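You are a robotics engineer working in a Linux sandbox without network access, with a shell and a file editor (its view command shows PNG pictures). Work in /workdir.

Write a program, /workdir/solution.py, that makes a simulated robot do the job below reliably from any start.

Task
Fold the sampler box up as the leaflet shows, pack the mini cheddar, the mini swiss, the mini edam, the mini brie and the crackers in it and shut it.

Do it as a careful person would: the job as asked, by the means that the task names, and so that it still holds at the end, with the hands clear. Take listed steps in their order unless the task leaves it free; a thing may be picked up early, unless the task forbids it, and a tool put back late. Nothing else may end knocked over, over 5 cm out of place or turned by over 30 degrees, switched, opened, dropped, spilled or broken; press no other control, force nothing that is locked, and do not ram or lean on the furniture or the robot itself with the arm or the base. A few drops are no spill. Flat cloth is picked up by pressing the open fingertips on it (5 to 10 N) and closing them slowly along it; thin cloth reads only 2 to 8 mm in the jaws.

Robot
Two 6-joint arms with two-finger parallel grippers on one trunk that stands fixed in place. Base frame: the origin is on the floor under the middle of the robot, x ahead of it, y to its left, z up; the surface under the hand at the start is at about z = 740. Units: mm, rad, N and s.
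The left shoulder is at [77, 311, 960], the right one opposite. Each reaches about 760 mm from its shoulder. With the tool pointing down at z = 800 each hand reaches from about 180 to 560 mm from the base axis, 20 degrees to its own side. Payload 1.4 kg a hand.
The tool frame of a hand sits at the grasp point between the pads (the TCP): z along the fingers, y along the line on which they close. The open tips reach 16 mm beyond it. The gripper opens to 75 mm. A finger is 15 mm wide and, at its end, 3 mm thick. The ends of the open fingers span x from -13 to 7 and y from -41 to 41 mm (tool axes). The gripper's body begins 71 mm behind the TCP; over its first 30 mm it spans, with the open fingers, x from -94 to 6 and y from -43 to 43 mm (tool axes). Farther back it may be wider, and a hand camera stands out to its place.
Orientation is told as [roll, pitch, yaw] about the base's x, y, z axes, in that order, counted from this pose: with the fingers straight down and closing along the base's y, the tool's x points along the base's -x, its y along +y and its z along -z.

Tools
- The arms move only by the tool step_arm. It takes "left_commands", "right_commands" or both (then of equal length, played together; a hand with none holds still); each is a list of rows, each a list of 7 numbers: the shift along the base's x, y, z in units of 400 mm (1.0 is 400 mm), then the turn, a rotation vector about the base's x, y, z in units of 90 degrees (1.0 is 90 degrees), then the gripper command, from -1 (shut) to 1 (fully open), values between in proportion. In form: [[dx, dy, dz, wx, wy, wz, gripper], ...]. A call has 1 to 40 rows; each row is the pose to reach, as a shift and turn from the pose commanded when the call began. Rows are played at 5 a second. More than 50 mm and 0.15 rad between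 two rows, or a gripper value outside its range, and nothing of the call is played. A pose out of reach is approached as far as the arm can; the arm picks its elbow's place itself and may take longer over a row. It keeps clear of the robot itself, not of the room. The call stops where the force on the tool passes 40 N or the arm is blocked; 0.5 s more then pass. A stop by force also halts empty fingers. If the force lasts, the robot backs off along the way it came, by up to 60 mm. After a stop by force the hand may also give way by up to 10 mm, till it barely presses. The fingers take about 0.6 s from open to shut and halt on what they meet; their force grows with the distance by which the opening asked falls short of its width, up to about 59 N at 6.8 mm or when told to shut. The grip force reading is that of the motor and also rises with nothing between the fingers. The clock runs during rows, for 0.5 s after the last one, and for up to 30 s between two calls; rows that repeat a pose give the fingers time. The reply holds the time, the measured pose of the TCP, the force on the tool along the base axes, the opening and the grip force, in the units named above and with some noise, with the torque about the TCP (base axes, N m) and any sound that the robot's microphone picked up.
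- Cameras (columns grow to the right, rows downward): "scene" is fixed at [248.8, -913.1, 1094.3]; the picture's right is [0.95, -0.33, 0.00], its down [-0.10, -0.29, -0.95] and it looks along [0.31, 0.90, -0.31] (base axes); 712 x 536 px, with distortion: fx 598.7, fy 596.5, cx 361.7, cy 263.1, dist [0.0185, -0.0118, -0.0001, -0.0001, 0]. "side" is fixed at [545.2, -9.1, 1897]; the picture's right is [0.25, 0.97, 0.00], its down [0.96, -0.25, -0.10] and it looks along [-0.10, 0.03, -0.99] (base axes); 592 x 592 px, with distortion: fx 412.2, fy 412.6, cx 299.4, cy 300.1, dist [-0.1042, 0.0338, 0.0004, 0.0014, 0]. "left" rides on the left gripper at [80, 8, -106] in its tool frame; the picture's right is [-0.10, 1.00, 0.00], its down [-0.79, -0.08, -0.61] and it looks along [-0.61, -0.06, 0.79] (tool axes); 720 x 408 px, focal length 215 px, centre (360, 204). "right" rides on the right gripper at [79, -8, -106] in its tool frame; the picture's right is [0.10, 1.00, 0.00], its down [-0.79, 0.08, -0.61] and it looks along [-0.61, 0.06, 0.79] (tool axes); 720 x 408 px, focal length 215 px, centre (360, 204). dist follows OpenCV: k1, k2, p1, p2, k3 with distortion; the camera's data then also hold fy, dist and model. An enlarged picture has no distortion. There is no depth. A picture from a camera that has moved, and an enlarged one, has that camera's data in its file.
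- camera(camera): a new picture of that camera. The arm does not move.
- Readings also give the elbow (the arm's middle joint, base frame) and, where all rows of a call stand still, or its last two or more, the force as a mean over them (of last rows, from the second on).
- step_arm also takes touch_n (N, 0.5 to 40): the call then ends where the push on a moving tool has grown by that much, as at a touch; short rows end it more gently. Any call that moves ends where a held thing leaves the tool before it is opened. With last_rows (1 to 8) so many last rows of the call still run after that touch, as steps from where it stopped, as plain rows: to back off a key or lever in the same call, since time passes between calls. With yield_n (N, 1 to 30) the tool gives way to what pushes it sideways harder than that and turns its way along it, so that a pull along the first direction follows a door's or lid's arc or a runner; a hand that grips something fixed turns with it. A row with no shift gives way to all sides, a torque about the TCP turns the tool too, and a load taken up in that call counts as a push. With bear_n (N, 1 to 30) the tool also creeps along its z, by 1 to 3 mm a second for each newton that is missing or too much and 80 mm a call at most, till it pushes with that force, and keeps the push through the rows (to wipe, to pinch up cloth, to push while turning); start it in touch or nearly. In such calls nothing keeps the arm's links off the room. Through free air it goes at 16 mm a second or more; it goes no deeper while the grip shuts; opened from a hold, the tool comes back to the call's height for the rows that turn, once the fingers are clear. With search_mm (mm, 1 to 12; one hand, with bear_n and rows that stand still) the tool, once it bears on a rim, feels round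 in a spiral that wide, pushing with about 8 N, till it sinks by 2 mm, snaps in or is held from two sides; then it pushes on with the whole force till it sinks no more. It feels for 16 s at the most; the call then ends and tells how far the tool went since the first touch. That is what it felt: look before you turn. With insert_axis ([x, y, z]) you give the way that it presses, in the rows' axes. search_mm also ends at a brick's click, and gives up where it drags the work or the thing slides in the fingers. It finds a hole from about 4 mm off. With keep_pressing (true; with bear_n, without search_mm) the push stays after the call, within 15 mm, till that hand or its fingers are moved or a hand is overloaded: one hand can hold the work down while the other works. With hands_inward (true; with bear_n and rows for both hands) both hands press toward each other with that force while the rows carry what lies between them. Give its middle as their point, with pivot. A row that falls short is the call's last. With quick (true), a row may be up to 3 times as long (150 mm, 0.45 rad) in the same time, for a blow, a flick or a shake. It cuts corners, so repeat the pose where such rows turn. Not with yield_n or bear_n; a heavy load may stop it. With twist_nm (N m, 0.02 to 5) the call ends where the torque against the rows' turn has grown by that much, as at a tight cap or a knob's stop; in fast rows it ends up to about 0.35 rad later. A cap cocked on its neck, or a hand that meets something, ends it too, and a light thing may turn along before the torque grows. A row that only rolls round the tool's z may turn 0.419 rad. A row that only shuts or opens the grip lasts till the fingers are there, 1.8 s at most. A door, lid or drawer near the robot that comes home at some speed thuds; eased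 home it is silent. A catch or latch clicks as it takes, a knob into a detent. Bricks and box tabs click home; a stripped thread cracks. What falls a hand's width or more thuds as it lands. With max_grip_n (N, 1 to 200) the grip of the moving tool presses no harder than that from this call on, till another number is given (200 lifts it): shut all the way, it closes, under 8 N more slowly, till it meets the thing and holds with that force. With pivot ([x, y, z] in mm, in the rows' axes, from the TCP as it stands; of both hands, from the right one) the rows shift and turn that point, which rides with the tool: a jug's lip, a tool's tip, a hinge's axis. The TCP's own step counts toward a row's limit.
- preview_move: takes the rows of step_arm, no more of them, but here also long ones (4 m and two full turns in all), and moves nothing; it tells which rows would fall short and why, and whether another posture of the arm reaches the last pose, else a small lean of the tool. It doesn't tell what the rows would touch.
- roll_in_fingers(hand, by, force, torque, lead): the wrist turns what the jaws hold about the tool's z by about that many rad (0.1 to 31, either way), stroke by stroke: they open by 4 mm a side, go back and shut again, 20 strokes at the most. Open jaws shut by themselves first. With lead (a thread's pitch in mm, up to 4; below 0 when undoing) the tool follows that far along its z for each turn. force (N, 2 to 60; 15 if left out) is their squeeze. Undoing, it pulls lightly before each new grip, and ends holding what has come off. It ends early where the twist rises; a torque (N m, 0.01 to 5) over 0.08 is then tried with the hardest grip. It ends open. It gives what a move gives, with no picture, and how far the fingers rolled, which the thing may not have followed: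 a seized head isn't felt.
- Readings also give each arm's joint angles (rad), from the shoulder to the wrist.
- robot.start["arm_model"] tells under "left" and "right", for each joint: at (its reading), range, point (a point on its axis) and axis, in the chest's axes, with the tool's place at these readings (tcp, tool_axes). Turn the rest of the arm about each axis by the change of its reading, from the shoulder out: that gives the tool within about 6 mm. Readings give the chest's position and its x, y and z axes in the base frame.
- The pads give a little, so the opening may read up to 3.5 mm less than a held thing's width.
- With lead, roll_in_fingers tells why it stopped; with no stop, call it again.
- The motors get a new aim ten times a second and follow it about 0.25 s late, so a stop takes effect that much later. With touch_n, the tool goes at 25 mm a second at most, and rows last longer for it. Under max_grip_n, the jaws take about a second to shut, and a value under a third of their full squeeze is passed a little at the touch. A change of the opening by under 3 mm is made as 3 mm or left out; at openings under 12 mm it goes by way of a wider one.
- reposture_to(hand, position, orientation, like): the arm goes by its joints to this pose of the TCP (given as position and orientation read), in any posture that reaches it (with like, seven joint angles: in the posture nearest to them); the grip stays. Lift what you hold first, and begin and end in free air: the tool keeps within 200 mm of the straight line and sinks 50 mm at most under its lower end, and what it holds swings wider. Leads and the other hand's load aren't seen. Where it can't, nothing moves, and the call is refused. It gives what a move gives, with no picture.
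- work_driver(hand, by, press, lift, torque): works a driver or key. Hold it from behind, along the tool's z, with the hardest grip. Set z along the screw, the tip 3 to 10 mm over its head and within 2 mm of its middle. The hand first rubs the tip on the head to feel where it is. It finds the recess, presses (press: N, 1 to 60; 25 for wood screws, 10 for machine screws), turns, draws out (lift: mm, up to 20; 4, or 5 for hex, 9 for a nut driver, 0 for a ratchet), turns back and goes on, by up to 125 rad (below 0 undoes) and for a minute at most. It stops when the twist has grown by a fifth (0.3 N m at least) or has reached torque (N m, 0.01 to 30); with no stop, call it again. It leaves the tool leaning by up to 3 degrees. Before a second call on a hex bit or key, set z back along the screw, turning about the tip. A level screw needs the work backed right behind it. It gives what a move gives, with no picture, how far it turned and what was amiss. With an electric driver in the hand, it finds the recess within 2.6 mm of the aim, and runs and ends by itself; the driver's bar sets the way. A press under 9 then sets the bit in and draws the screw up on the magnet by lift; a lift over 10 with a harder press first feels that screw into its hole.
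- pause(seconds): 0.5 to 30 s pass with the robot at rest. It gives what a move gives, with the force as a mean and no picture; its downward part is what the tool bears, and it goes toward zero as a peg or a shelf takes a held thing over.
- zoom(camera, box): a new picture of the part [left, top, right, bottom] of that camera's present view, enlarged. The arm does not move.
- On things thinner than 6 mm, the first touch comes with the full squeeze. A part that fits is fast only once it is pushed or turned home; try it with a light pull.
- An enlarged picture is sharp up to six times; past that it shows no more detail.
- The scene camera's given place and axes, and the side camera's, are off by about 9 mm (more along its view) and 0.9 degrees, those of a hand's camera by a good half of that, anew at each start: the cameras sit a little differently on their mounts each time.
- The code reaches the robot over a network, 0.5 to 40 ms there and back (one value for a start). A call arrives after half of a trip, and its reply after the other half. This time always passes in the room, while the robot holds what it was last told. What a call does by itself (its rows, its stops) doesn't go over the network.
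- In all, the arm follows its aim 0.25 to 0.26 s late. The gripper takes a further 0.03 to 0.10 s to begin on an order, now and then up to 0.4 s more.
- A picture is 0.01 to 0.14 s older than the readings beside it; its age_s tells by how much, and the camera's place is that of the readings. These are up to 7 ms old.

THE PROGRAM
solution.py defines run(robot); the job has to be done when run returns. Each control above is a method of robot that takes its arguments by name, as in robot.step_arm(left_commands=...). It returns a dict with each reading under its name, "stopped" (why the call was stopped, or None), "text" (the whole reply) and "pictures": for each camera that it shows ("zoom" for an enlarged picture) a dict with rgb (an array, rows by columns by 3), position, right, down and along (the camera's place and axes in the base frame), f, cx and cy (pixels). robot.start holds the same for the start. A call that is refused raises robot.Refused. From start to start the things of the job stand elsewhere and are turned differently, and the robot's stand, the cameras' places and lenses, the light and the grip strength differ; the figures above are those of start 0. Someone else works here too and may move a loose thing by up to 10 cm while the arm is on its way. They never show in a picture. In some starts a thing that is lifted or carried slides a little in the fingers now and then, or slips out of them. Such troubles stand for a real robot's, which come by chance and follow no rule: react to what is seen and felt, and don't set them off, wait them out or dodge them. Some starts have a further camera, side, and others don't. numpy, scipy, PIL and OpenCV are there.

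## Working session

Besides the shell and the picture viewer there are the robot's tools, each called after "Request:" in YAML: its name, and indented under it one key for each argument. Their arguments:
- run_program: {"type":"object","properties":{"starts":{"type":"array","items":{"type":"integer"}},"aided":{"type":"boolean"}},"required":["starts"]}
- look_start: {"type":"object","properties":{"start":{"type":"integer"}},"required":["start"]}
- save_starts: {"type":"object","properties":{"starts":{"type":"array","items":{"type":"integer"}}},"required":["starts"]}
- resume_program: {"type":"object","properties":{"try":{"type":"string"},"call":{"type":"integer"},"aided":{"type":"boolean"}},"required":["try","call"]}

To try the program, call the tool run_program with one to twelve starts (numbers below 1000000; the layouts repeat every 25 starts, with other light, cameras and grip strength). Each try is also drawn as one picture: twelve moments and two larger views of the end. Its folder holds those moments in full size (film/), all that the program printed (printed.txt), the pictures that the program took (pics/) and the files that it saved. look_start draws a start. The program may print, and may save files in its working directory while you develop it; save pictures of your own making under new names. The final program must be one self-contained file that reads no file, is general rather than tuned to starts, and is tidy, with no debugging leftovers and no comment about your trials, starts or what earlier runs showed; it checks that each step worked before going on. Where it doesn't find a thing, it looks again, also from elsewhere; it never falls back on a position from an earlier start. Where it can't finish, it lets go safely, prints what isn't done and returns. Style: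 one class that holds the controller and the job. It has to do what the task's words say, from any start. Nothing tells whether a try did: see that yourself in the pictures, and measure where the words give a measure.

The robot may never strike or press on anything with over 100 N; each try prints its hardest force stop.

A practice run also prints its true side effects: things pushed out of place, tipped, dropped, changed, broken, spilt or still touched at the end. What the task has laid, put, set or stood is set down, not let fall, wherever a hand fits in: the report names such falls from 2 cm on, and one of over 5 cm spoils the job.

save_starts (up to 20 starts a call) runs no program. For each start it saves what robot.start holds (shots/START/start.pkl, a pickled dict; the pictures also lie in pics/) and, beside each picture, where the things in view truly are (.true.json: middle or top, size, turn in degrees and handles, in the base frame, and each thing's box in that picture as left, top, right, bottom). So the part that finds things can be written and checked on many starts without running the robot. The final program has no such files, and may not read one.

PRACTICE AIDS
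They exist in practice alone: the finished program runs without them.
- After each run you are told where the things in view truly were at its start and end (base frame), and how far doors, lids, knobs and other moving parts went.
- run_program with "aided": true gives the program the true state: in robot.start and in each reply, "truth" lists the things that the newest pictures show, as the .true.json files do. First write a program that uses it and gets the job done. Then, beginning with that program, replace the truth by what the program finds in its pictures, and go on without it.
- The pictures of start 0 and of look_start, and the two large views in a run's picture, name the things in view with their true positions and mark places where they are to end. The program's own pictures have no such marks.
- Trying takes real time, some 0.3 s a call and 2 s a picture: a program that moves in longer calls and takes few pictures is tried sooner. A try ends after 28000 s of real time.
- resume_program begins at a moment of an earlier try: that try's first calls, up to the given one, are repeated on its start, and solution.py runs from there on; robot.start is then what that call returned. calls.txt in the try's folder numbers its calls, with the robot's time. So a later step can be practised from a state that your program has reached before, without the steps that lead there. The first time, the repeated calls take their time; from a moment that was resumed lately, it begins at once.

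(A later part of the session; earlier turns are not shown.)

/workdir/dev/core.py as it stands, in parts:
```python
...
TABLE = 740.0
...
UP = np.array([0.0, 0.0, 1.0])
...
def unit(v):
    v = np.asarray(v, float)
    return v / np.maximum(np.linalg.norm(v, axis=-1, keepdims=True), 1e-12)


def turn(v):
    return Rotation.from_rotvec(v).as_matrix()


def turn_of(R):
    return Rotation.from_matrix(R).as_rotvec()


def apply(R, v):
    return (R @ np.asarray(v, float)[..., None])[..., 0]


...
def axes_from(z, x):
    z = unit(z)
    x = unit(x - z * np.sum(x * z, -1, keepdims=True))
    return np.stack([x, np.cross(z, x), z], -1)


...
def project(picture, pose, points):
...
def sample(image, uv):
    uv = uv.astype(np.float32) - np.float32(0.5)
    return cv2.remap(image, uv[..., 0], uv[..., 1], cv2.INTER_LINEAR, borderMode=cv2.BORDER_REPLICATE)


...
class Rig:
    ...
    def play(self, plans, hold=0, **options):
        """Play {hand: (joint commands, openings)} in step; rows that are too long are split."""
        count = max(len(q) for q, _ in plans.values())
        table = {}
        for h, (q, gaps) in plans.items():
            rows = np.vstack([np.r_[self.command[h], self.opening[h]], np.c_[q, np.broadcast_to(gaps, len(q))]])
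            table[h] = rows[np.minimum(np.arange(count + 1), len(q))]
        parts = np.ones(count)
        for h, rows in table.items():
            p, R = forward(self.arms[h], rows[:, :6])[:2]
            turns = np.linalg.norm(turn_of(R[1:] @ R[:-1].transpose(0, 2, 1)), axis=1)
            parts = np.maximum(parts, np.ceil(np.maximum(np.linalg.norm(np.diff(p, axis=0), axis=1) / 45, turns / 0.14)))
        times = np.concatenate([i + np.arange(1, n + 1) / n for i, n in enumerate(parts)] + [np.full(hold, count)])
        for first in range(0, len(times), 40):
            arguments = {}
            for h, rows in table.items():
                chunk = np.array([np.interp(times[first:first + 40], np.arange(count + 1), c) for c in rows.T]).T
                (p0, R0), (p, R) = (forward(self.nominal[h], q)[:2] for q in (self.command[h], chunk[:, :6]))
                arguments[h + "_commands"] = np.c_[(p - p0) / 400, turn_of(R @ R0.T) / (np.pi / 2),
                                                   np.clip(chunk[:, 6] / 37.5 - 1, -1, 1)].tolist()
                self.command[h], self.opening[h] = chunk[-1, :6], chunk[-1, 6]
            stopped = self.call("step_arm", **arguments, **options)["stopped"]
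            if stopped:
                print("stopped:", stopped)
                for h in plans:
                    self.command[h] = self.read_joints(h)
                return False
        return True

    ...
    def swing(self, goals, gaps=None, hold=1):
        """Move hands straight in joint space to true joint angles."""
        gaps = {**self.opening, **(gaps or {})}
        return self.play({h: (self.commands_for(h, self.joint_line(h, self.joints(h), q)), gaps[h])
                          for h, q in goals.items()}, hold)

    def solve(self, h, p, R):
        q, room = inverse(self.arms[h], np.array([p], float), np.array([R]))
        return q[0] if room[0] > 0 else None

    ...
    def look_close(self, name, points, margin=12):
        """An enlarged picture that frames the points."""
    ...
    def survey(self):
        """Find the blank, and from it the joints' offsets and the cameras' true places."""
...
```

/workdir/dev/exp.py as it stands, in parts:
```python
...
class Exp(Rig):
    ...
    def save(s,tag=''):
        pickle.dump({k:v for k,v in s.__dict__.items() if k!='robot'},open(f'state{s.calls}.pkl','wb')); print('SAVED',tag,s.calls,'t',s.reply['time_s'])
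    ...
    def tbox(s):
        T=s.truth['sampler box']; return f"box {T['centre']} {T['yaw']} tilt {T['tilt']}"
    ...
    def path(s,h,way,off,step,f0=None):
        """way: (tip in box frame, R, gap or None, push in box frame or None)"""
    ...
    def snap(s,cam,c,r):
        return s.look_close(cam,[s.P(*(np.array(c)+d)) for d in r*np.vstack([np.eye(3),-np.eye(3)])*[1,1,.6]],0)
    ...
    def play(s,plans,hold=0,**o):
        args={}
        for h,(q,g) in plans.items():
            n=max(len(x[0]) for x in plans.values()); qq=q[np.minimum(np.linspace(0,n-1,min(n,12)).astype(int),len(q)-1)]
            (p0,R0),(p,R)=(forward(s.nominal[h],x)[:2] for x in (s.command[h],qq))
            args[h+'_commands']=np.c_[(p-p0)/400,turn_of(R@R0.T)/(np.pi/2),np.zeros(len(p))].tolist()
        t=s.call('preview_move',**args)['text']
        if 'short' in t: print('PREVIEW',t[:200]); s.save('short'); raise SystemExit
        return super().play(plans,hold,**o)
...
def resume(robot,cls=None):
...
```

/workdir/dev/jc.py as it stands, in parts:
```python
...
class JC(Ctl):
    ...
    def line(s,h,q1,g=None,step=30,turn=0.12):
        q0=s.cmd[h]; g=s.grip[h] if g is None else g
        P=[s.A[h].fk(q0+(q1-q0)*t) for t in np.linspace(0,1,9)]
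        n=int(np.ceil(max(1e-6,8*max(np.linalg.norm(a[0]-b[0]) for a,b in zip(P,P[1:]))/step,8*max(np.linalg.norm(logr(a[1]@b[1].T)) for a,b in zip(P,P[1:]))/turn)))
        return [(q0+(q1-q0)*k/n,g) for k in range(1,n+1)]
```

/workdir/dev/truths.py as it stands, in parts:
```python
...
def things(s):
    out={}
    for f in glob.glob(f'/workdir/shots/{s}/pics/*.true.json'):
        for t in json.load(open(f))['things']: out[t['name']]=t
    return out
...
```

View /workdir/dev/m.png

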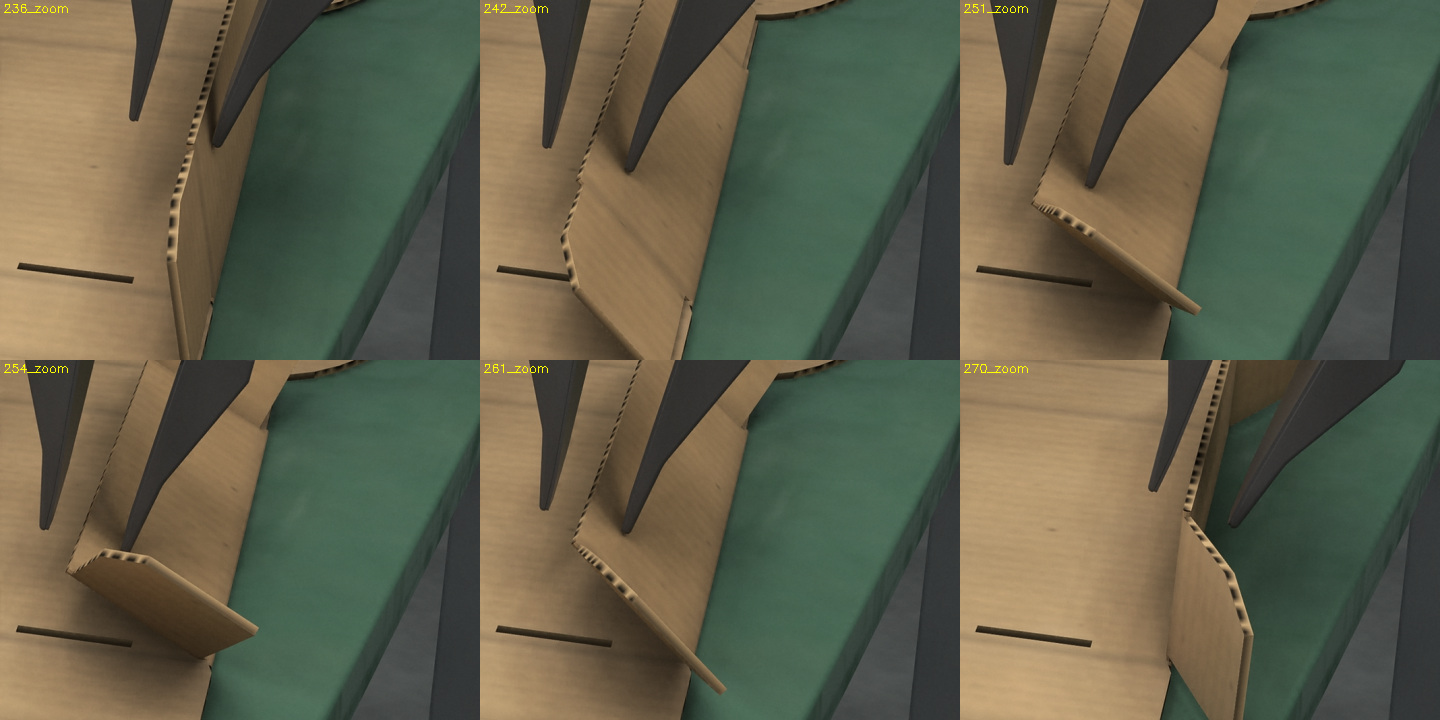

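```bash
cd /workdir
cat dev/truths.py; python3 - <<'E'
import sys; sys.path.insert(0,'/workdir/dev')
from truths import things
import numpy as np
for s in range(25):
    T=things(s); b=T['sampler box']; y=np.radians(b['yaw']); R=np.array([[np.cos(y),np.sin(y)],[-np.sin(y),np.cos(y)]])
    it=[]
    for n in ('mini cheddar','mini swiss','mini edam','mini brie','crackers'):
        if n in T: it.append('(%d,%d)'%tuple(T[n]['centre'][:2]))
    print(s,b['centre'][:2],b['yaw']%360,' '.join(it))
E
```

```text
import json,glob,numpy as np,pickle
def things(s):
    out={}
    for f in glob.glob(f'/workdir/shots/{s}/pics/*.true.json'):
        for t in json.load(open(f))['things']: out[t['name']]=t
    return out
if __name__=='__main__':
  for s in range(25):
    T=things(s); b=T['sampler box']
    st=pickle.load(open(f'/workdir/shots/{s}/start.pkl','rb'))
    print(s,b['centre'],b['size'],b['yaw'],T['sampler box inside']['size'],list(st['pictures']), len(T))
    print('    ',[(n[-7:],T[n]['centre'][:2],T[n]['size'],T[n]['yaw']) for n in T if not n.startswith('sampler')])
0 [439.0, -1.0] 148.0 (345,285) (327,-412) (714,122) (580,319) (579,-403)
1 [494.0, 104.0] 171.0 (467,421) (376,-403) (569,448) (684,353) (493,-392)
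2 [425.0, 175.0] 171.0 (343,463) (614,-177) (471,564) (695,445) (382,-305)
3 [441.0, -62.0] 194.0 (425,234) (297,-288) (635,233) (505,339) (574,-518)
4 [392.0, 36.0] 165.0 (291,276) (380,-432) (574,333) (375,422) (361,-566)
5 [438.0, 59.0] 189.0 (356,334) (461,-445) (405,482) (542,371) (657,-446)
6 [442.0, 147.0] 154.0 (364,462) (462,-409) (636,353) (582,525) (637,-453)
7 [474.0, 11.0] 174.0 (610,429) (479,-457) (393,354) (656,258) (312,-428)
8 [376.0, 71.0] 155.0 (320,360) (484,-437) (554,335) (475,460) (380,-440)
9 [490.0, 57.0] 189.0 (504,468) (416,-429) (402,340) (787,362) (608,-464)
10 [407.0, 151.0] 181.0 (258,439) (310,-409) (385,451) (502,436) (523,-398)
11 [418.0, 6.0] 192.0 (612,175) (495,-439) (639,376) (384,341) (702,-331)
12 [369.0, 131.0] 195.0 (345,432) (311,-275) (326,520) (459,601) (448,-350)
13 [457.0, 6.0] 156.0 (539,316) (415,-426) (431,365) (730,206) (515,-585)
14 [462.0, -8.0] 165.0 (487,313) (360,-484) (682,220) (621,350) (605,-541)
15 [321.0, 64.0] 156.0 (277,318) (452,-368) (355,513) (603,252) (265,-492)
16 [472.0, 34.0] 167.0 (367,348) (590,-463) (758,274) (585,476) (715,-24)
17 [493.0, -59.0] 2.0 (388,489) (461,-412) (411,383) (535,397) (626,-411)
18 [457.0, 105.0] 176.0 (676,394) (365,-425) (548,463) (418,430) (545,-354)
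19 [506.0, 1.0] 157.0 (639,392) (330,-472) (446,339) (657,257) (480,-558)
20 [465.0, 153.0] 154.0 (480,525) (405,-333) (717,319) (581,527) (627,-333)
21 [453.0, 47.0] 193.0 (384,391) (405,-410) (603,318) (693,305) (700,-395)
22 [417.0, -21.0] 174.0 (511,260) (404,-555) (383,271) (673,206) (508,-542)
23 [467.0, 56.0] 160.0 (377,421) (407,-398) (377,296) (666,57) (641,-381)
24 [364.0, -15.0] 198.0 (598,275) (339,-575) (360,285) (564,154) (543,-467)
```

```bash
cd /workdir; cat > solution.py <<'E'
import sys
sys.path.insert(0,'/workdir/dev')
from exp import *
def run(robot):
    c=resume(robot); print(c.survey()); c.snap('side',(0,0,0),200); print(c.tbox(),c.place[:2],np.degrees(c.place[2])); c.save()
    Rc,tc=c.fixed['scene']; h='left' if tc[1]>0 else 'right'
    p=np.array([380,np.sign(tc[1])*330,TABLE+160.]); v=unit((p-tc)*[1,1,0]); out=[]
    for x,gap in ((np.cross(v,UP),0),(v,0),(v,75)):
        for sg in (1,-1):
            q=c.solve(h,p,axes_from(-UP,sg*x))
            if q is not None: break
        c.swing({h:q},{h:gap},hold=5); P,R=c.pose(h)
        pic,pose=c.look_close('scene',[P+R@[a,b,z] for a in (-110,110) for b in (-60,60) for z in (-200,20)],0)
        a,z=np.meshgrid(np.arange(-120,120,.4),np.arange(-200,30,.4))
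        pts=np.stack([a,0*a,z],-1) if len(out)==0 else np.stack([0*a-1,a,z],-1)
        im=np.clip(sample(pic['rgb'],project(pic,pose,P+pts@R.T)).astype(float)*1.6,0,255).astype(np.uint8)[...,::-1].copy()
        for k in range(-120,121,20): cv2.line(im,(int((k+120)/.4),0),(int((k+120)/.4),999),(0,255,255) if k else (0,0,255)); cv2.putText(im,str(k),(int((k+120)/.4),570),0,.35,(255,255,255))
        for k in range(-200,30,20): cv2.line(im,(0,int((k+200)/.4)),(999,int((k+200)/.4)),(0,255,255) if k else (0,0,255)); cv2.putText(im,str(k),(0,int((k+200)/.4)),0,.35,(255,255,255))
        out.append(im)
    cv2.imwrite('hand.png',np.hstack(out))
E
```

```text
(no output)
```

Request:
run_program:
  starts: [4,17,22]
  aided: true

```text
start 4: the program ran to its end; ended at 4 s after 5 calls; force stops 0; side effects: none; picture: runs/031_start4/film.png
truly, at the start (base frame, mm): sampler box middle [392.0, 36.0, 741.0], turned 165.0 degrees; mini cheddar middle [291.0, 276.0, 751.0], turned 15.0 degrees; sampler box inside top [392.0, 35.0, 743.0], turned 165.0 degrees; mini swiss middle [380.0, -432.0, 751.0], turned 154.0 degrees; mini edam middle [574.0, 333.0, 751.0], turned -131.0 degrees; mini brie middle [375.0, 422.0, 751.0], turned -151.0 degrees; crackers middle [361.0, -566.0, 751.0], turned 76.0 degrees; sampler box right front ear middle [306.0, 191.0, 741.0], turned to -0.0 degrees (shut 90.0, open 0.0); sampler box right side middle [273.0, 68.0, 741.0], turned to 0.0 degrees (shut 90.0, open 0.0); sampler box back wall middle [359.0, -88.0, 741.0], turned to -0.0 degrees (shut 90.0, open 0.0); sampler box lid middle [328.0, -207.0, 741.0], turned to 0.0 degrees (shut 90.0, open 0.0); sampler box right back ear middle [240.0, -56.0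, 741.0], turned to 0.0 degrees (shut 90.0, open 0.0); sampler box right lid wing middle [218.0, -181.0, 741.0], turned to 0.0 degrees (shut 90.0, open 0.0); sampler box front wall middle [425.0, 160.0, 741.0], turned to -0.0 degrees (shut 90.0, open 0.0); sampler box wall top middle [432.0, 189.0, 741.0], turned to -0.0 degrees (shut 90.0, open 0.0); sampler box inner wall middle [440.0, 218.0, 741.0], turned to -0.0 degrees (shut 90.0, open 0.0)
truly, at the end (base frame, mm): sampler box middle [392.0, 36.0, 741.0], turned 165.0 degrees; mini cheddar middle [291.0, 276.0, 751.0], turned 15.0 degrees; sampler box inside top [392.0, 35.0, 743.0], turned 165.0 degrees; mini swiss middle [380.0, -432.0, 751.0], turned 154.0 degrees; mini edam middle [574.0, 333.0, 751.0], turned -131.0 degrees; mini brie middle [375.0, 422.0, 751.0], turned -151.0 degrees; crackers middle [361.0, -566.0, 751.0], turned 76.0 degrees; sampler box lid flap middle [298.0, -321.0, 741.0], turned to 0.0 degrees (shut 90.0, open 0.0); sampler box lid middle [328.0, -207.0, 741.0], turned to 0.0 degrees (shut 90.0, open 0.0); sampler box left lid wing middle [436.0, -239.0, 741.0], turned to 0.0 degrees (shut 90.0, open 0.0); sampler box right front ear middle [306.0, 191.0, 741.0], turned to -0.0 degrees (shut 90.0, open 0.0); sampler box right lid wing middle [218.0, -181.0, 741.0], turned to 0.0 degrees (shut 90.0, open 0.0); sampler box inner wall middle [440.0, 218.0, 741.0], turned to -0.0 degrees (shut 90.0, open 0.0); sampler box wall top middle [432.0, 189.0, 741.0], turned to -0.0 degrees (shut 90.0, open 0.0); sampler box front wall middle [425.0, 160.0, 741.0], turned to -0.0 degrees (shut 90.0, open 0.0)
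truly, parts that move: sampler box right front ear turns from 90 (shut) to 0 (open) degrees: -0 at the start, -0 to -0 on the way, -0 at the end; sampler box right side turns from 90 (shut) to 0 (open) degrees: 0 at the start, 0 to 0 on the way, 0 at the end; sampler box back wall turns from 90 (shut) to 0 (open) degrees: -0 at the start, -0 to -0 on the way, -0 at the end; sampler box lid turns from 90 (shut) to 0 (open) degrees: 0 at the start, 0 to 0 on the way, 0 at the end; sampler box right back ear turns from 90 (shut) to 0 (open) degrees: 0 at the start, 0 to 0 on the way, 0 at the end; sampler box right lid wing turns from 90 (shut) to 0 (open) degrees: 0 at the start, 0 to 0 on the way, 0 at the end; sampler box front wall turns from 90 (shut) to 0 (open) degrees: -0 at the start, -0 to -0 on the way, -0 at the end; sampler box wall top turns from 90 (shut) to 0 (open) degrees: -0 at the start, -0 to -0 on the way, -0 at the end
PREVIEW left hand would fall short: row 12 (row 12: joint 6 at its end (1 is at the shoulder); short by 21.0 mm and 2.129 rad; another posture of the arm reaches the last pose)
SAVED short 5 t 3.2

start 17: the program ran to its end; ended at 4 s after 5 calls; force stops 0; side effects: none; picture: runs/031_start17/film.png
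truly, at the start (base frame, mm): sampler box middle [493.0, -59.0, 741.0], turned 2.0 degrees; mini cheddar middle [388.0, 489.0, 751.0], turned -136.0 degrees; sampler box inside top [493.0, -57.0, 743.0], turned 2.0 degrees; mini swiss middle [461.0, -412.0, 751.0], turned 115.0 degrees; mini edam middle [411.0, 383.0, 751.0], turned 10.0 degrees; mini brie middle [535.0, 397.0, 751.0], turned 25.0 degrees; crackers middle [626.0, -411.0, 751.0], turned 2.0 degrees; sampler box left lid wing middle [372.0, 192.0, 741.0], turned to 0.0 degrees (shut 90.0, open 0.0); sampler box left back ear middle [366.0, 65.0, 741.0], turned to 0.0 degrees (shut 90.0, open 0.0); sampler box lid middle [485.0, 192.0, 741.0], turned to 0.0 degrees (shut 90.0, open 0.0); sampler box back wall middle [489.0, 69.0, 741.0], turned to -0.0 degrees (shut 90.0, open 0.0); sampler box lid flap middle [482.0, 310.0, 741.0], turned to 0.0 degrees (shut 90.0, open 0.0); sampler box left side middle [370.0, -63.0, 741.0], turned to 0.0 degrees (shut 90.0, open 0.0); sampler box right lid wing middle [598.0, 199.0, 741.0], turned to 0.0 degrees (shut 90.0, open 0.0); sampler box right back ear middle [612.0, 72.0, 741.0], turned to 0.0 degrees (shut 90.0, open 0.0); sampler box inner wall middle [499.0, -247.0, 741.0], turned to 0.0 degrees (shut 90.0, open 0.0)
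truly, at the end (base frame, mm): sampler box middle [493.0, -59.0, 741.0], turned 2.0 degrees; mini cheddar middle [388.0, 489.0, 751.0], turned -136.0 degrees; sampler box inside top [493.0, -57.0, 743.0], turned 2.0 degrees; mini swiss middle [461.0, -412.0, 751.0], turned 115.0 degrees; mini edam middle [411.0, 383.0, 751.0], turned 10.0 degrees; mini brie middle [535.0, 397.0, 751.0], turned 25.0 degrees; crackers middle [626.0, -411.0, 751.0], turned 2.0 degrees; sampler box lid flap middle [482.0, 310.0, 741.0], turned to 0.0 degrees (shut 90.0, open 0.0); sampler box left lid wing middle [372.0, 192.0, 741.0], turned to 0.0 degrees (shut 90.0, open 0.0); sampler box left front ear middle [374.0, -190.0, 741.0], turned to -0.0 degrees (shut 90.0, open 0.0); sampler box inner wall middle [499.0, -247.0, 741.0], turned to 0.0 degrees (shut 90.0, open 0.0); sampler box wall top middle [498.0, -217.0, 741.0], turned to -0.0 degrees (shut 90.0, open 0.0); sampler box lid middle [485.0, 192.0, 741.0], turned to 0.0 degrees (shut 90.0, open 0.0); toothpick pot middle [340.0, -850.0, 772.0], turned -90.0 degrees; sampler box front wall middle [497.0, -187.0, 741.0], turned to -0.0 degrees (shut 90.0, open 0.0)
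truly, parts that move: sampler box left lid wing turns from 90 (shut) to 0 (open) degrees: 0 at the start, 0 to 0 on the way, 0 at the end; sampler box left back ear turns from 90 (shut) to 0 (open) degrees: 0 at the start, 0 to 0 on the way, 0 at the end; sampler box lid turns from 90 (shut) to 0 (open) degrees: 0 at the start, 0 to 0 on the way, 0 at the end; sampler box back wall turns from 90 (shut) to 0 (open) degrees: -0 at the start, -0 to -0 on the way, -0 at the end; sampler box lid flap turns from 90 (shut) to 0 (open) degrees: 0 at the start, 0 to 0 on the way, 0 at the end; sampler box left side turns from 90 (shut) to 0 (open) degrees: 0 at the start, 0 to 0 on the way, 0 at the end; sampler box right lid wing turns from 90 (shut) to 0 (open) degrees: 0 at the start, 0 to 0 on the way, 0 at the end; sampler box right back ear turns from 90 (shut) to 0 (open) degrees: 0 at the start, 0 to 0 on the way, 0 at the end
PREVIEW left hand would fall short: row 12 (row 12: joint 6 at its end (1 is at the shoulder); short by 16.0 mm and 1.815 rad; another posture of the arm reaches the last pose)
SAVED short 5 t 3.2

start 22: the program ran to its end; ended at 44 s after 34 calls; force stops 0; side effects: none; picture: runs/031_start22/film.png
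truly, at the start (base frame, mm): sampler box middle [417.0, -21.0, 741.0], turned 174.0 degrees; mini cheddar middle [511.0, 260.0, 751.0], turned 85.0 degrees; sampler box inside top [417.0, -23.0, 743.0], turned 174.0 degrees; mini swiss middle [404.0, -555.0, 751.0], turned -16.0 degrees; mini edam middle [383.0, 271.0, 751.0], turned -17.0 degrees; mini brie middle [673.0, 206.0, 751.0], turned -32.0 degrees; crackers middle [508.0, -542.0, 751.0], turned 56.0 degrees; sampler box right front ear middle [307.0, 118.0, 741.0], turned to -0.0 degrees (shut 90.0, open 0.0); sampler box right side middle [294.0, -9.0, 741.0], turned to 0.0 degrees (shut 90.0, open 0.0); sampler box front wall middle [430.0, 107.0, 741.0], turned to -0.0 degrees (shut 90.0, open 0.0); sampler box wall top middle [432.0, 136.0, 741.0], turned to -0.0 degrees (shut 90.0, open 0.0); sampler box inner wall middle [435.0, 166.0, 741.0], turned to 0.0 degrees (shut 90.0, open 0.0); sampler box lid flap middle [380.0, -389.0, 741.0], turned to 0.0 degrees (shut 90.0, open 0.0); sampler box right back ear middle [282.0, -136.0, 741.0], turned to 0.0 degrees (shut 90.0, open 0.0); sampler box left front ear middle [552.0, 94.0, 741.0], turned to -0.0 degrees (shut 90.0, open 0.0); sampler box left side middle [539.0, -33.0, 741.0], turned to 0.0 degrees (shut 90.0, open 0.0)
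truly, at the end (base frame, mm): sampler box middle [417.0, -21.0, 741.0], turned 174.0 degrees; mini cheddar middle [511.0, 260.0, 751.0], turned 85.0 degrees; sampler box inside top [417.0, -23.0, 743.0], turned 174.0 degrees; mini swiss middle [404.0, -555.0, 751.0], turned -16.0 degrees; mini edam middle [383.0, 271.0, 751.0], turned -17.0 degrees; mini brie middle [673.0, 206.0, 751.0], turned -32.0 degrees; crackers middle [508.0, -542.0, 751.0], turned 56.0 degrees; sampler box left side middle [539.0, -33.0, 741.0], turned to 0.0 degrees (shut 90.0, open 0.0); sampler box front wall middle [430.0, 107.0, 741.0], turned to -0.0 degrees (shut 90.0, open 0.0); sampler box back wall middle [404.0, -149.0, 741.0], turned to -0.0 degrees (shut 90.0, open 0.0); sampler box left front ear middle [552.0, 94.0, 741.0], turned to -0.0 degrees (shut 90.0, open 0.0); sampler box left back ear middle [527.0, -160.0, 741.0], turned to 0.0 degrees (shut 90.0, open 0.0); sampler box wall top middle [432.0, 136.0, 741.0], turned to -0.0 degrees (shut 90.0, open 0.0); sampler box right side middle [294.0, -9.0, 741.0], turned to 0.0 degrees (shut 90.0, open 0.0); sampler box inner wall middle [435.0, 166.0, 741.0], turned to 0.0 degrees (shut 90.0, open 0.0); sampler box right front ear middle [307.0, 118.0, 741.0], turned to -0.0 degrees (shut 90.0, open 0.0)
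truly, parts that move: sampler box right front ear turns from 90 (shut) to 0 (open) degrees: -0 at the start, -0 to -0 on the way, -0 at the end; sampler box right side turns from 90 (shut) to 0 (open) degrees: 0 at the start, 0 to 0 on the way, 0 at the end; sampler box front wall turns from 90 (shut) to 0 (open) degrees: -0 at the start, -0 to -0 on the way, -0 at the end; sampler box wall top turns from 90 (shut) to 0 (open) degrees: -0 at the start, -0 to -0 on the way, -0 at the end; sampler box inner wall turns from 90 (shut) to 0 (open) degrees: 0 at the start, 0 to 0 on the way, 0 at the end; sampler box lid flap turns from 90 (shut) to 0 (open) degrees: 0 at the start, 0 to 0 on the way, 0 at the end; sampler box right back ear turns from 90 (shut) to 0 (open) degrees: 0 at the start, 0 to 0 on the way, 0 at the end; sampler box left front ear turns from 90 (shut) to 0 (open) degrees: -0 at the start, -0 to -0 on the way, -0 at the end
PREVIEW right hand would fall short: row 12 (row 12: joint 6 at its end (1 is at the shoulder); short by 9.0 mm and 2.635 rad; another posture of the arm reaches the last pose)
SAVED short 34 t 43.5
```

```bash
cd /workdir; python3 - <<'E'
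s=open('dev/core.py').read()
s=s.replace('''def apply(R, v):''','''def running_turns(R):
    """Rotation vectors of a smooth sequence of rotations, without a jump at half a turn."""
    turns = turn_of(R)
    for i in range(1, len(turns)):
        if np.linalg.norm(turns[i] - turns[i - 1]) > np.pi:
            turns[i] -= 2 * np.pi * unit(turns[i])
    return turns


def apply(R, v):''')
s=s.replace("turn_of(R @ R0.T) / (np.pi / 2)","running_turns(R @ R0.T) / (np.pi / 2)")
open('dev/core.py','w').write(s)
s=open('dev/exp.py').read()
s=s.replace("turn_of(R@R0.T)/(np.pi/2)","running_turns(R@R0.T)/(np.pi/2)").replace("min(n,12)","min(n,24)")
open('dev/exp.py','w').write(s)
E
```

```text
(no output)
```

Request:
run_program:
  starts: [4,22]
  aided: true

```text
start 4: the program ran to its end; ended at 67 s after 56 calls; force stops 0; side effects: none; picture: runs/032_start4/film.png
truly, at the start (base frame, mm): sampler box middle [392.0, 36.0, 741.0], turned 165.0 degrees; mini cheddar middle [291.0, 276.0, 751.0], turned 15.0 degrees; sampler box inside top [392.0, 35.0, 743.0], turned 165.0 degrees; mini swiss middle [380.0, -432.0, 751.0], turned 154.0 degrees; mini edam middle [574.0, 333.0, 751.0], turned -131.0 degrees; mini brie middle [375.0, 422.0, 751.0], turned -151.0 degrees; crackers middle [361.0, -566.0, 751.0], turned 76.0 degrees; sampler box right front ear middle [306.0, 191.0, 741.0], turned to -0.0 degrees (shut 90.0, open 0.0); sampler box right side middle [273.0, 68.0, 741.0], turned to 0.0 degrees (shut 90.0, open 0.0); sampler box back wall middle [359.0, -88.0, 741.0], turned to -0.0 degrees (shut 90.0, open 0.0); sampler box lid middle [328.0, -207.0, 741.0], turned to 0.0 degrees (shut 90.0, open 0.0); sampler box right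 back ear middle [240.0, -56.0, 741.0], turned to 0.0 degrees (shut 90.0, open 0.0); sampler box right lid wing middle [218.0, -181.0, 741.0], turned to 0.0 degrees (shut 90.0, open 0.0); sampler box front wall middle [425.0, 160.0, 741.0], turned to -0.0 degrees (shut 90.0, open 0.0); sampler box wall top middle [432.0, 189.0, 741.0], turned to -0.0 degrees (shut 90.0, open 0.0); sampler box inner wall middle [440.0, 218.0, 741.0], turned to -0.0 degrees (shut 90.0, open 0.0)
truly, at the end (base frame, mm): sampler box middle [392.0, 36.0, 741.0], turned 165.0 degrees; mini cheddar middle [291.0, 276.0, 751.0], turned 15.0 degrees; sampler box inside top [392.0, 35.0, 743.0], turned 165.0 degrees; mini swiss middle [380.0, -432.0, 751.0], turned 154.0 degrees; mini edam middle [574.0, 333.0, 751.0], turned -131.0 degrees; mini brie middle [375.0, 422.0, 751.0], turned -151.0 degrees; crackers middle [361.0, -566.0, 751.0], turned 76.0 degrees; sampler box inner wall middle [440.0, 218.0, 741.0], turned to -0.0 degrees (shut 90.0, open 0.0); sampler box right front ear middle [306.0, 191.0, 741.0], turned to -0.0 degrees (shut 90.0, open 0.0); sampler box wall top middle [432.0, 189.0, 741.0], turned to -0.0 degrees (shut 90.0, open 0.0); sampler box front wall middle [425.0, 160.0, 741.0], turned to -0.0 degrees (shut 90.0, open 0.0); sampler box lid flap middle [298.0, -321.0, 741.0], turned to 0.0 degrees (shut 90.0, open 0.0); sampler box left front ear middle [543.0, 128.0, 741.0], turned to -0.0 degrees (shut 90.0, open 0.0); sampler box right side middle [273.0, 68.0, 741.0], turned to 0.0 degrees (shut 90.0, open 0.0); sampler box lid middle [328.0, -207.0, 741.0], turned to 0.0 degrees (shut 90.0, open 0.0); sampler box left lid wing middle [436.0, -239.0, 741.0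], turned to 0.0 degrees (shut 90.0, open 0.0)
truly, parts that move: sampler box right front ear turns from 90 (shut) to 0 (open) degrees: -0 at the start, -0 to -0 on the way, -0 at the end; sampler box right side turns from 90 (shut) to 0 (open) degrees: 0 at the start, 0 to 0 on the way, 0 at the end; sampler box back wall turns from 90 (shut) to 0 (open) degrees: -0 at the start, -0 to -0 on the way, -0 at the end; sampler box lid turns from 90 (shut) to 0 (open) degrees: 0 at the start, 0 to 0 on the way, 0 at the end; sampler box right back ear turns from 90 (shut) to 0 (open) degrees: 0 at the start, 0 to 0 on the way, 0 at the end; sampler box right lid wing turns from 90 (shut) to 0 (open) degrees: 0 at the start, 0 to 0 on the way, 0 at the end; sampler box front wall turns from 90 (shut) to 0 (open) degrees: -0 at the start, -0 to -0 on the way, -0 at the end; sampler box wall top turns from 90 (shut) to 0 (open) degrees: -0 at the start, -0 to -0 on the way, -0 at the end
(np.float64(0.8922086975229482), 12, np.float64(8.23861078271003))
box [392.0, 36.0, 741.0] 165.0 tilt 0 [395.5  27.5] 163.7792433666454
SAVED  47 t 57.0

start 22: the program ran to its end; ended at 72 s after 56 calls; force stops 0; side effects: none; picture: runs/032_start22/film.png
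truly, at the start (base frame, mm): sampler box middle [417.0, -21.0, 741.0], turned 174.0 degrees; mini cheddar middle [511.0, 260.0, 751.0], turned 85.0 degrees; sampler box inside top [417.0, -23.0, 743.0], turned 174.0 degrees; mini swiss middle [404.0, -555.0, 751.0], turned -16.0 degrees; mini edam middle [383.0, 271.0, 751.0], turned -17.0 degrees; mini brie middle [673.0, 206.0, 751.0], turned -32.0 degrees; crackers middle [508.0, -542.0, 751.0], turned 56.0 degrees; sampler box right front ear middle [307.0, 118.0, 741.0], turned to -0.0 degrees (shut 90.0, open 0.0); sampler box right side middle [294.0, -9.0, 741.0], turned to 0.0 degrees (shut 90.0, open 0.0); sampler box front wall middle [430.0, 107.0, 741.0], turned to -0.0 degrees (shut 90.0, open 0.0); sampler box wall top middle [432.0, 136.0, 741.0], turned to -0.0 degrees (shut 90.0, open 0.0); sampler box inner wall middle [435.0, 166.0, 741.0], turned to 0.0 degrees (shut 90.0, open 0.0); sampler box lid flap middle [380.0, -389.0, 741.0], turned to 0.0 degrees (shut 90.0, open 0.0); sampler box right back ear middle [282.0, -136.0, 741.0], turned to 0.0 degrees (shut 90.0, open 0.0); sampler box left front ear middle [552.0, 94.0, 741.0], turned to -0.0 degrees (shut 90.0, open 0.0); sampler box left side middle [539.0, -33.0, 741.0], turned to 0.0 degrees (shut 90.0, open 0.0)
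truly, at the end (base frame, mm): sampler box middle [417.0, -21.0, 741.0], turned 174.0 degrees; mini cheddar middle [511.0, 260.0, 751.0], turned 85.0 degrees; sampler box inside top [417.0, -23.0, 743.0], turned 174.0 degrees; mini swiss middle [404.0, -555.0, 751.0], turned -16.0 degrees; mini edam middle [383.0, 271.0, 751.0], turned -17.0 degrees; mini brie middle [673.0, 206.0, 751.0], turned -32.0 degrees; crackers middle [508.0, -542.0, 751.0], turned 56.0 degrees; sampler box inner wall middle [435.0, 166.0, 741.0], turned to 0.0 degrees (shut 90.0, open 0.0); sampler box wall top middle [432.0, 136.0, 741.0], turned to -0.0 degrees (shut 90.0, open 0.0); sampler box right front ear middle [307.0, 118.0, 741.0], turned to -0.0 degrees (shut 90.0, open 0.0); sampler box front wall middle [430.0, 107.0, 741.0], turned to -0.0 degrees (shut 90.0, open 0.0); sampler box lid flap middle [380.0, -389.0, 741.0], turned to 0.0 degrees (shut 90.0, open 0.0); sampler box right lid wing middle [279.0, -263.0, 741.0], turned to 0.0 degrees (shut 90.0, open 0.0); sampler box left front ear middle [552.0, 94.0, 741.0], turned to -0.0 degrees (shut 90.0, open 0.0); sampler box lid middle [392.0, -271.0, 741.0], turned to 0.0 degrees (shut 90.0, open 0.0); sampler box right side middle [294.0, -9.0, 741.0], turned to 0.0 degrees (shut 90.0, open 0.0)
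truly, parts that move: sampler box right front ear turns from 90 (shut) to 0 (open) degrees: -0 at the start, -0 to -0 on the way, -0 at the end; sampler box right side turns from 90 (shut) to 0 (open) degrees: 0 at the start, 0 to 0 on the way, 0 at the end; sampler box front wall turns from 90 (shut) to 0 (open) degrees: -0 at the start, -0 to -0 on the way, -0 at the end; sampler box wall top turns from 90 (shut) to 0 (open) degrees: -0 at the start, -0 to -0 on the way, -0 at the end; sampler box inner wall turns from 90 (shut) to 0 (open) degrees: 0 at the start, 0 to 0 on the way, 0 at the end; sampler box lid flap turns from 90 (shut) to 0 (open) degrees: 0 at the start, 0 to 0 on the way, 0 at the end; sampler box right back ear turns from 90 (shut) to 0 (open) degrees: 0 at the start, 0 to 0 on the way, 0 at the end; sampler box left front ear turns from 90 (shut) to 0 (open) degrees: -0 at the start, -0 to -0 on the way, -0 at the end
(np.float64(0.8537607251296397), 12, np.float64(0.43995102475311054))
box [417.0, -21.0, 741.0] 174.0 tilt 0 [413.9 -23.7] 173.86927749636064
SAVED  47 t 61.2
```

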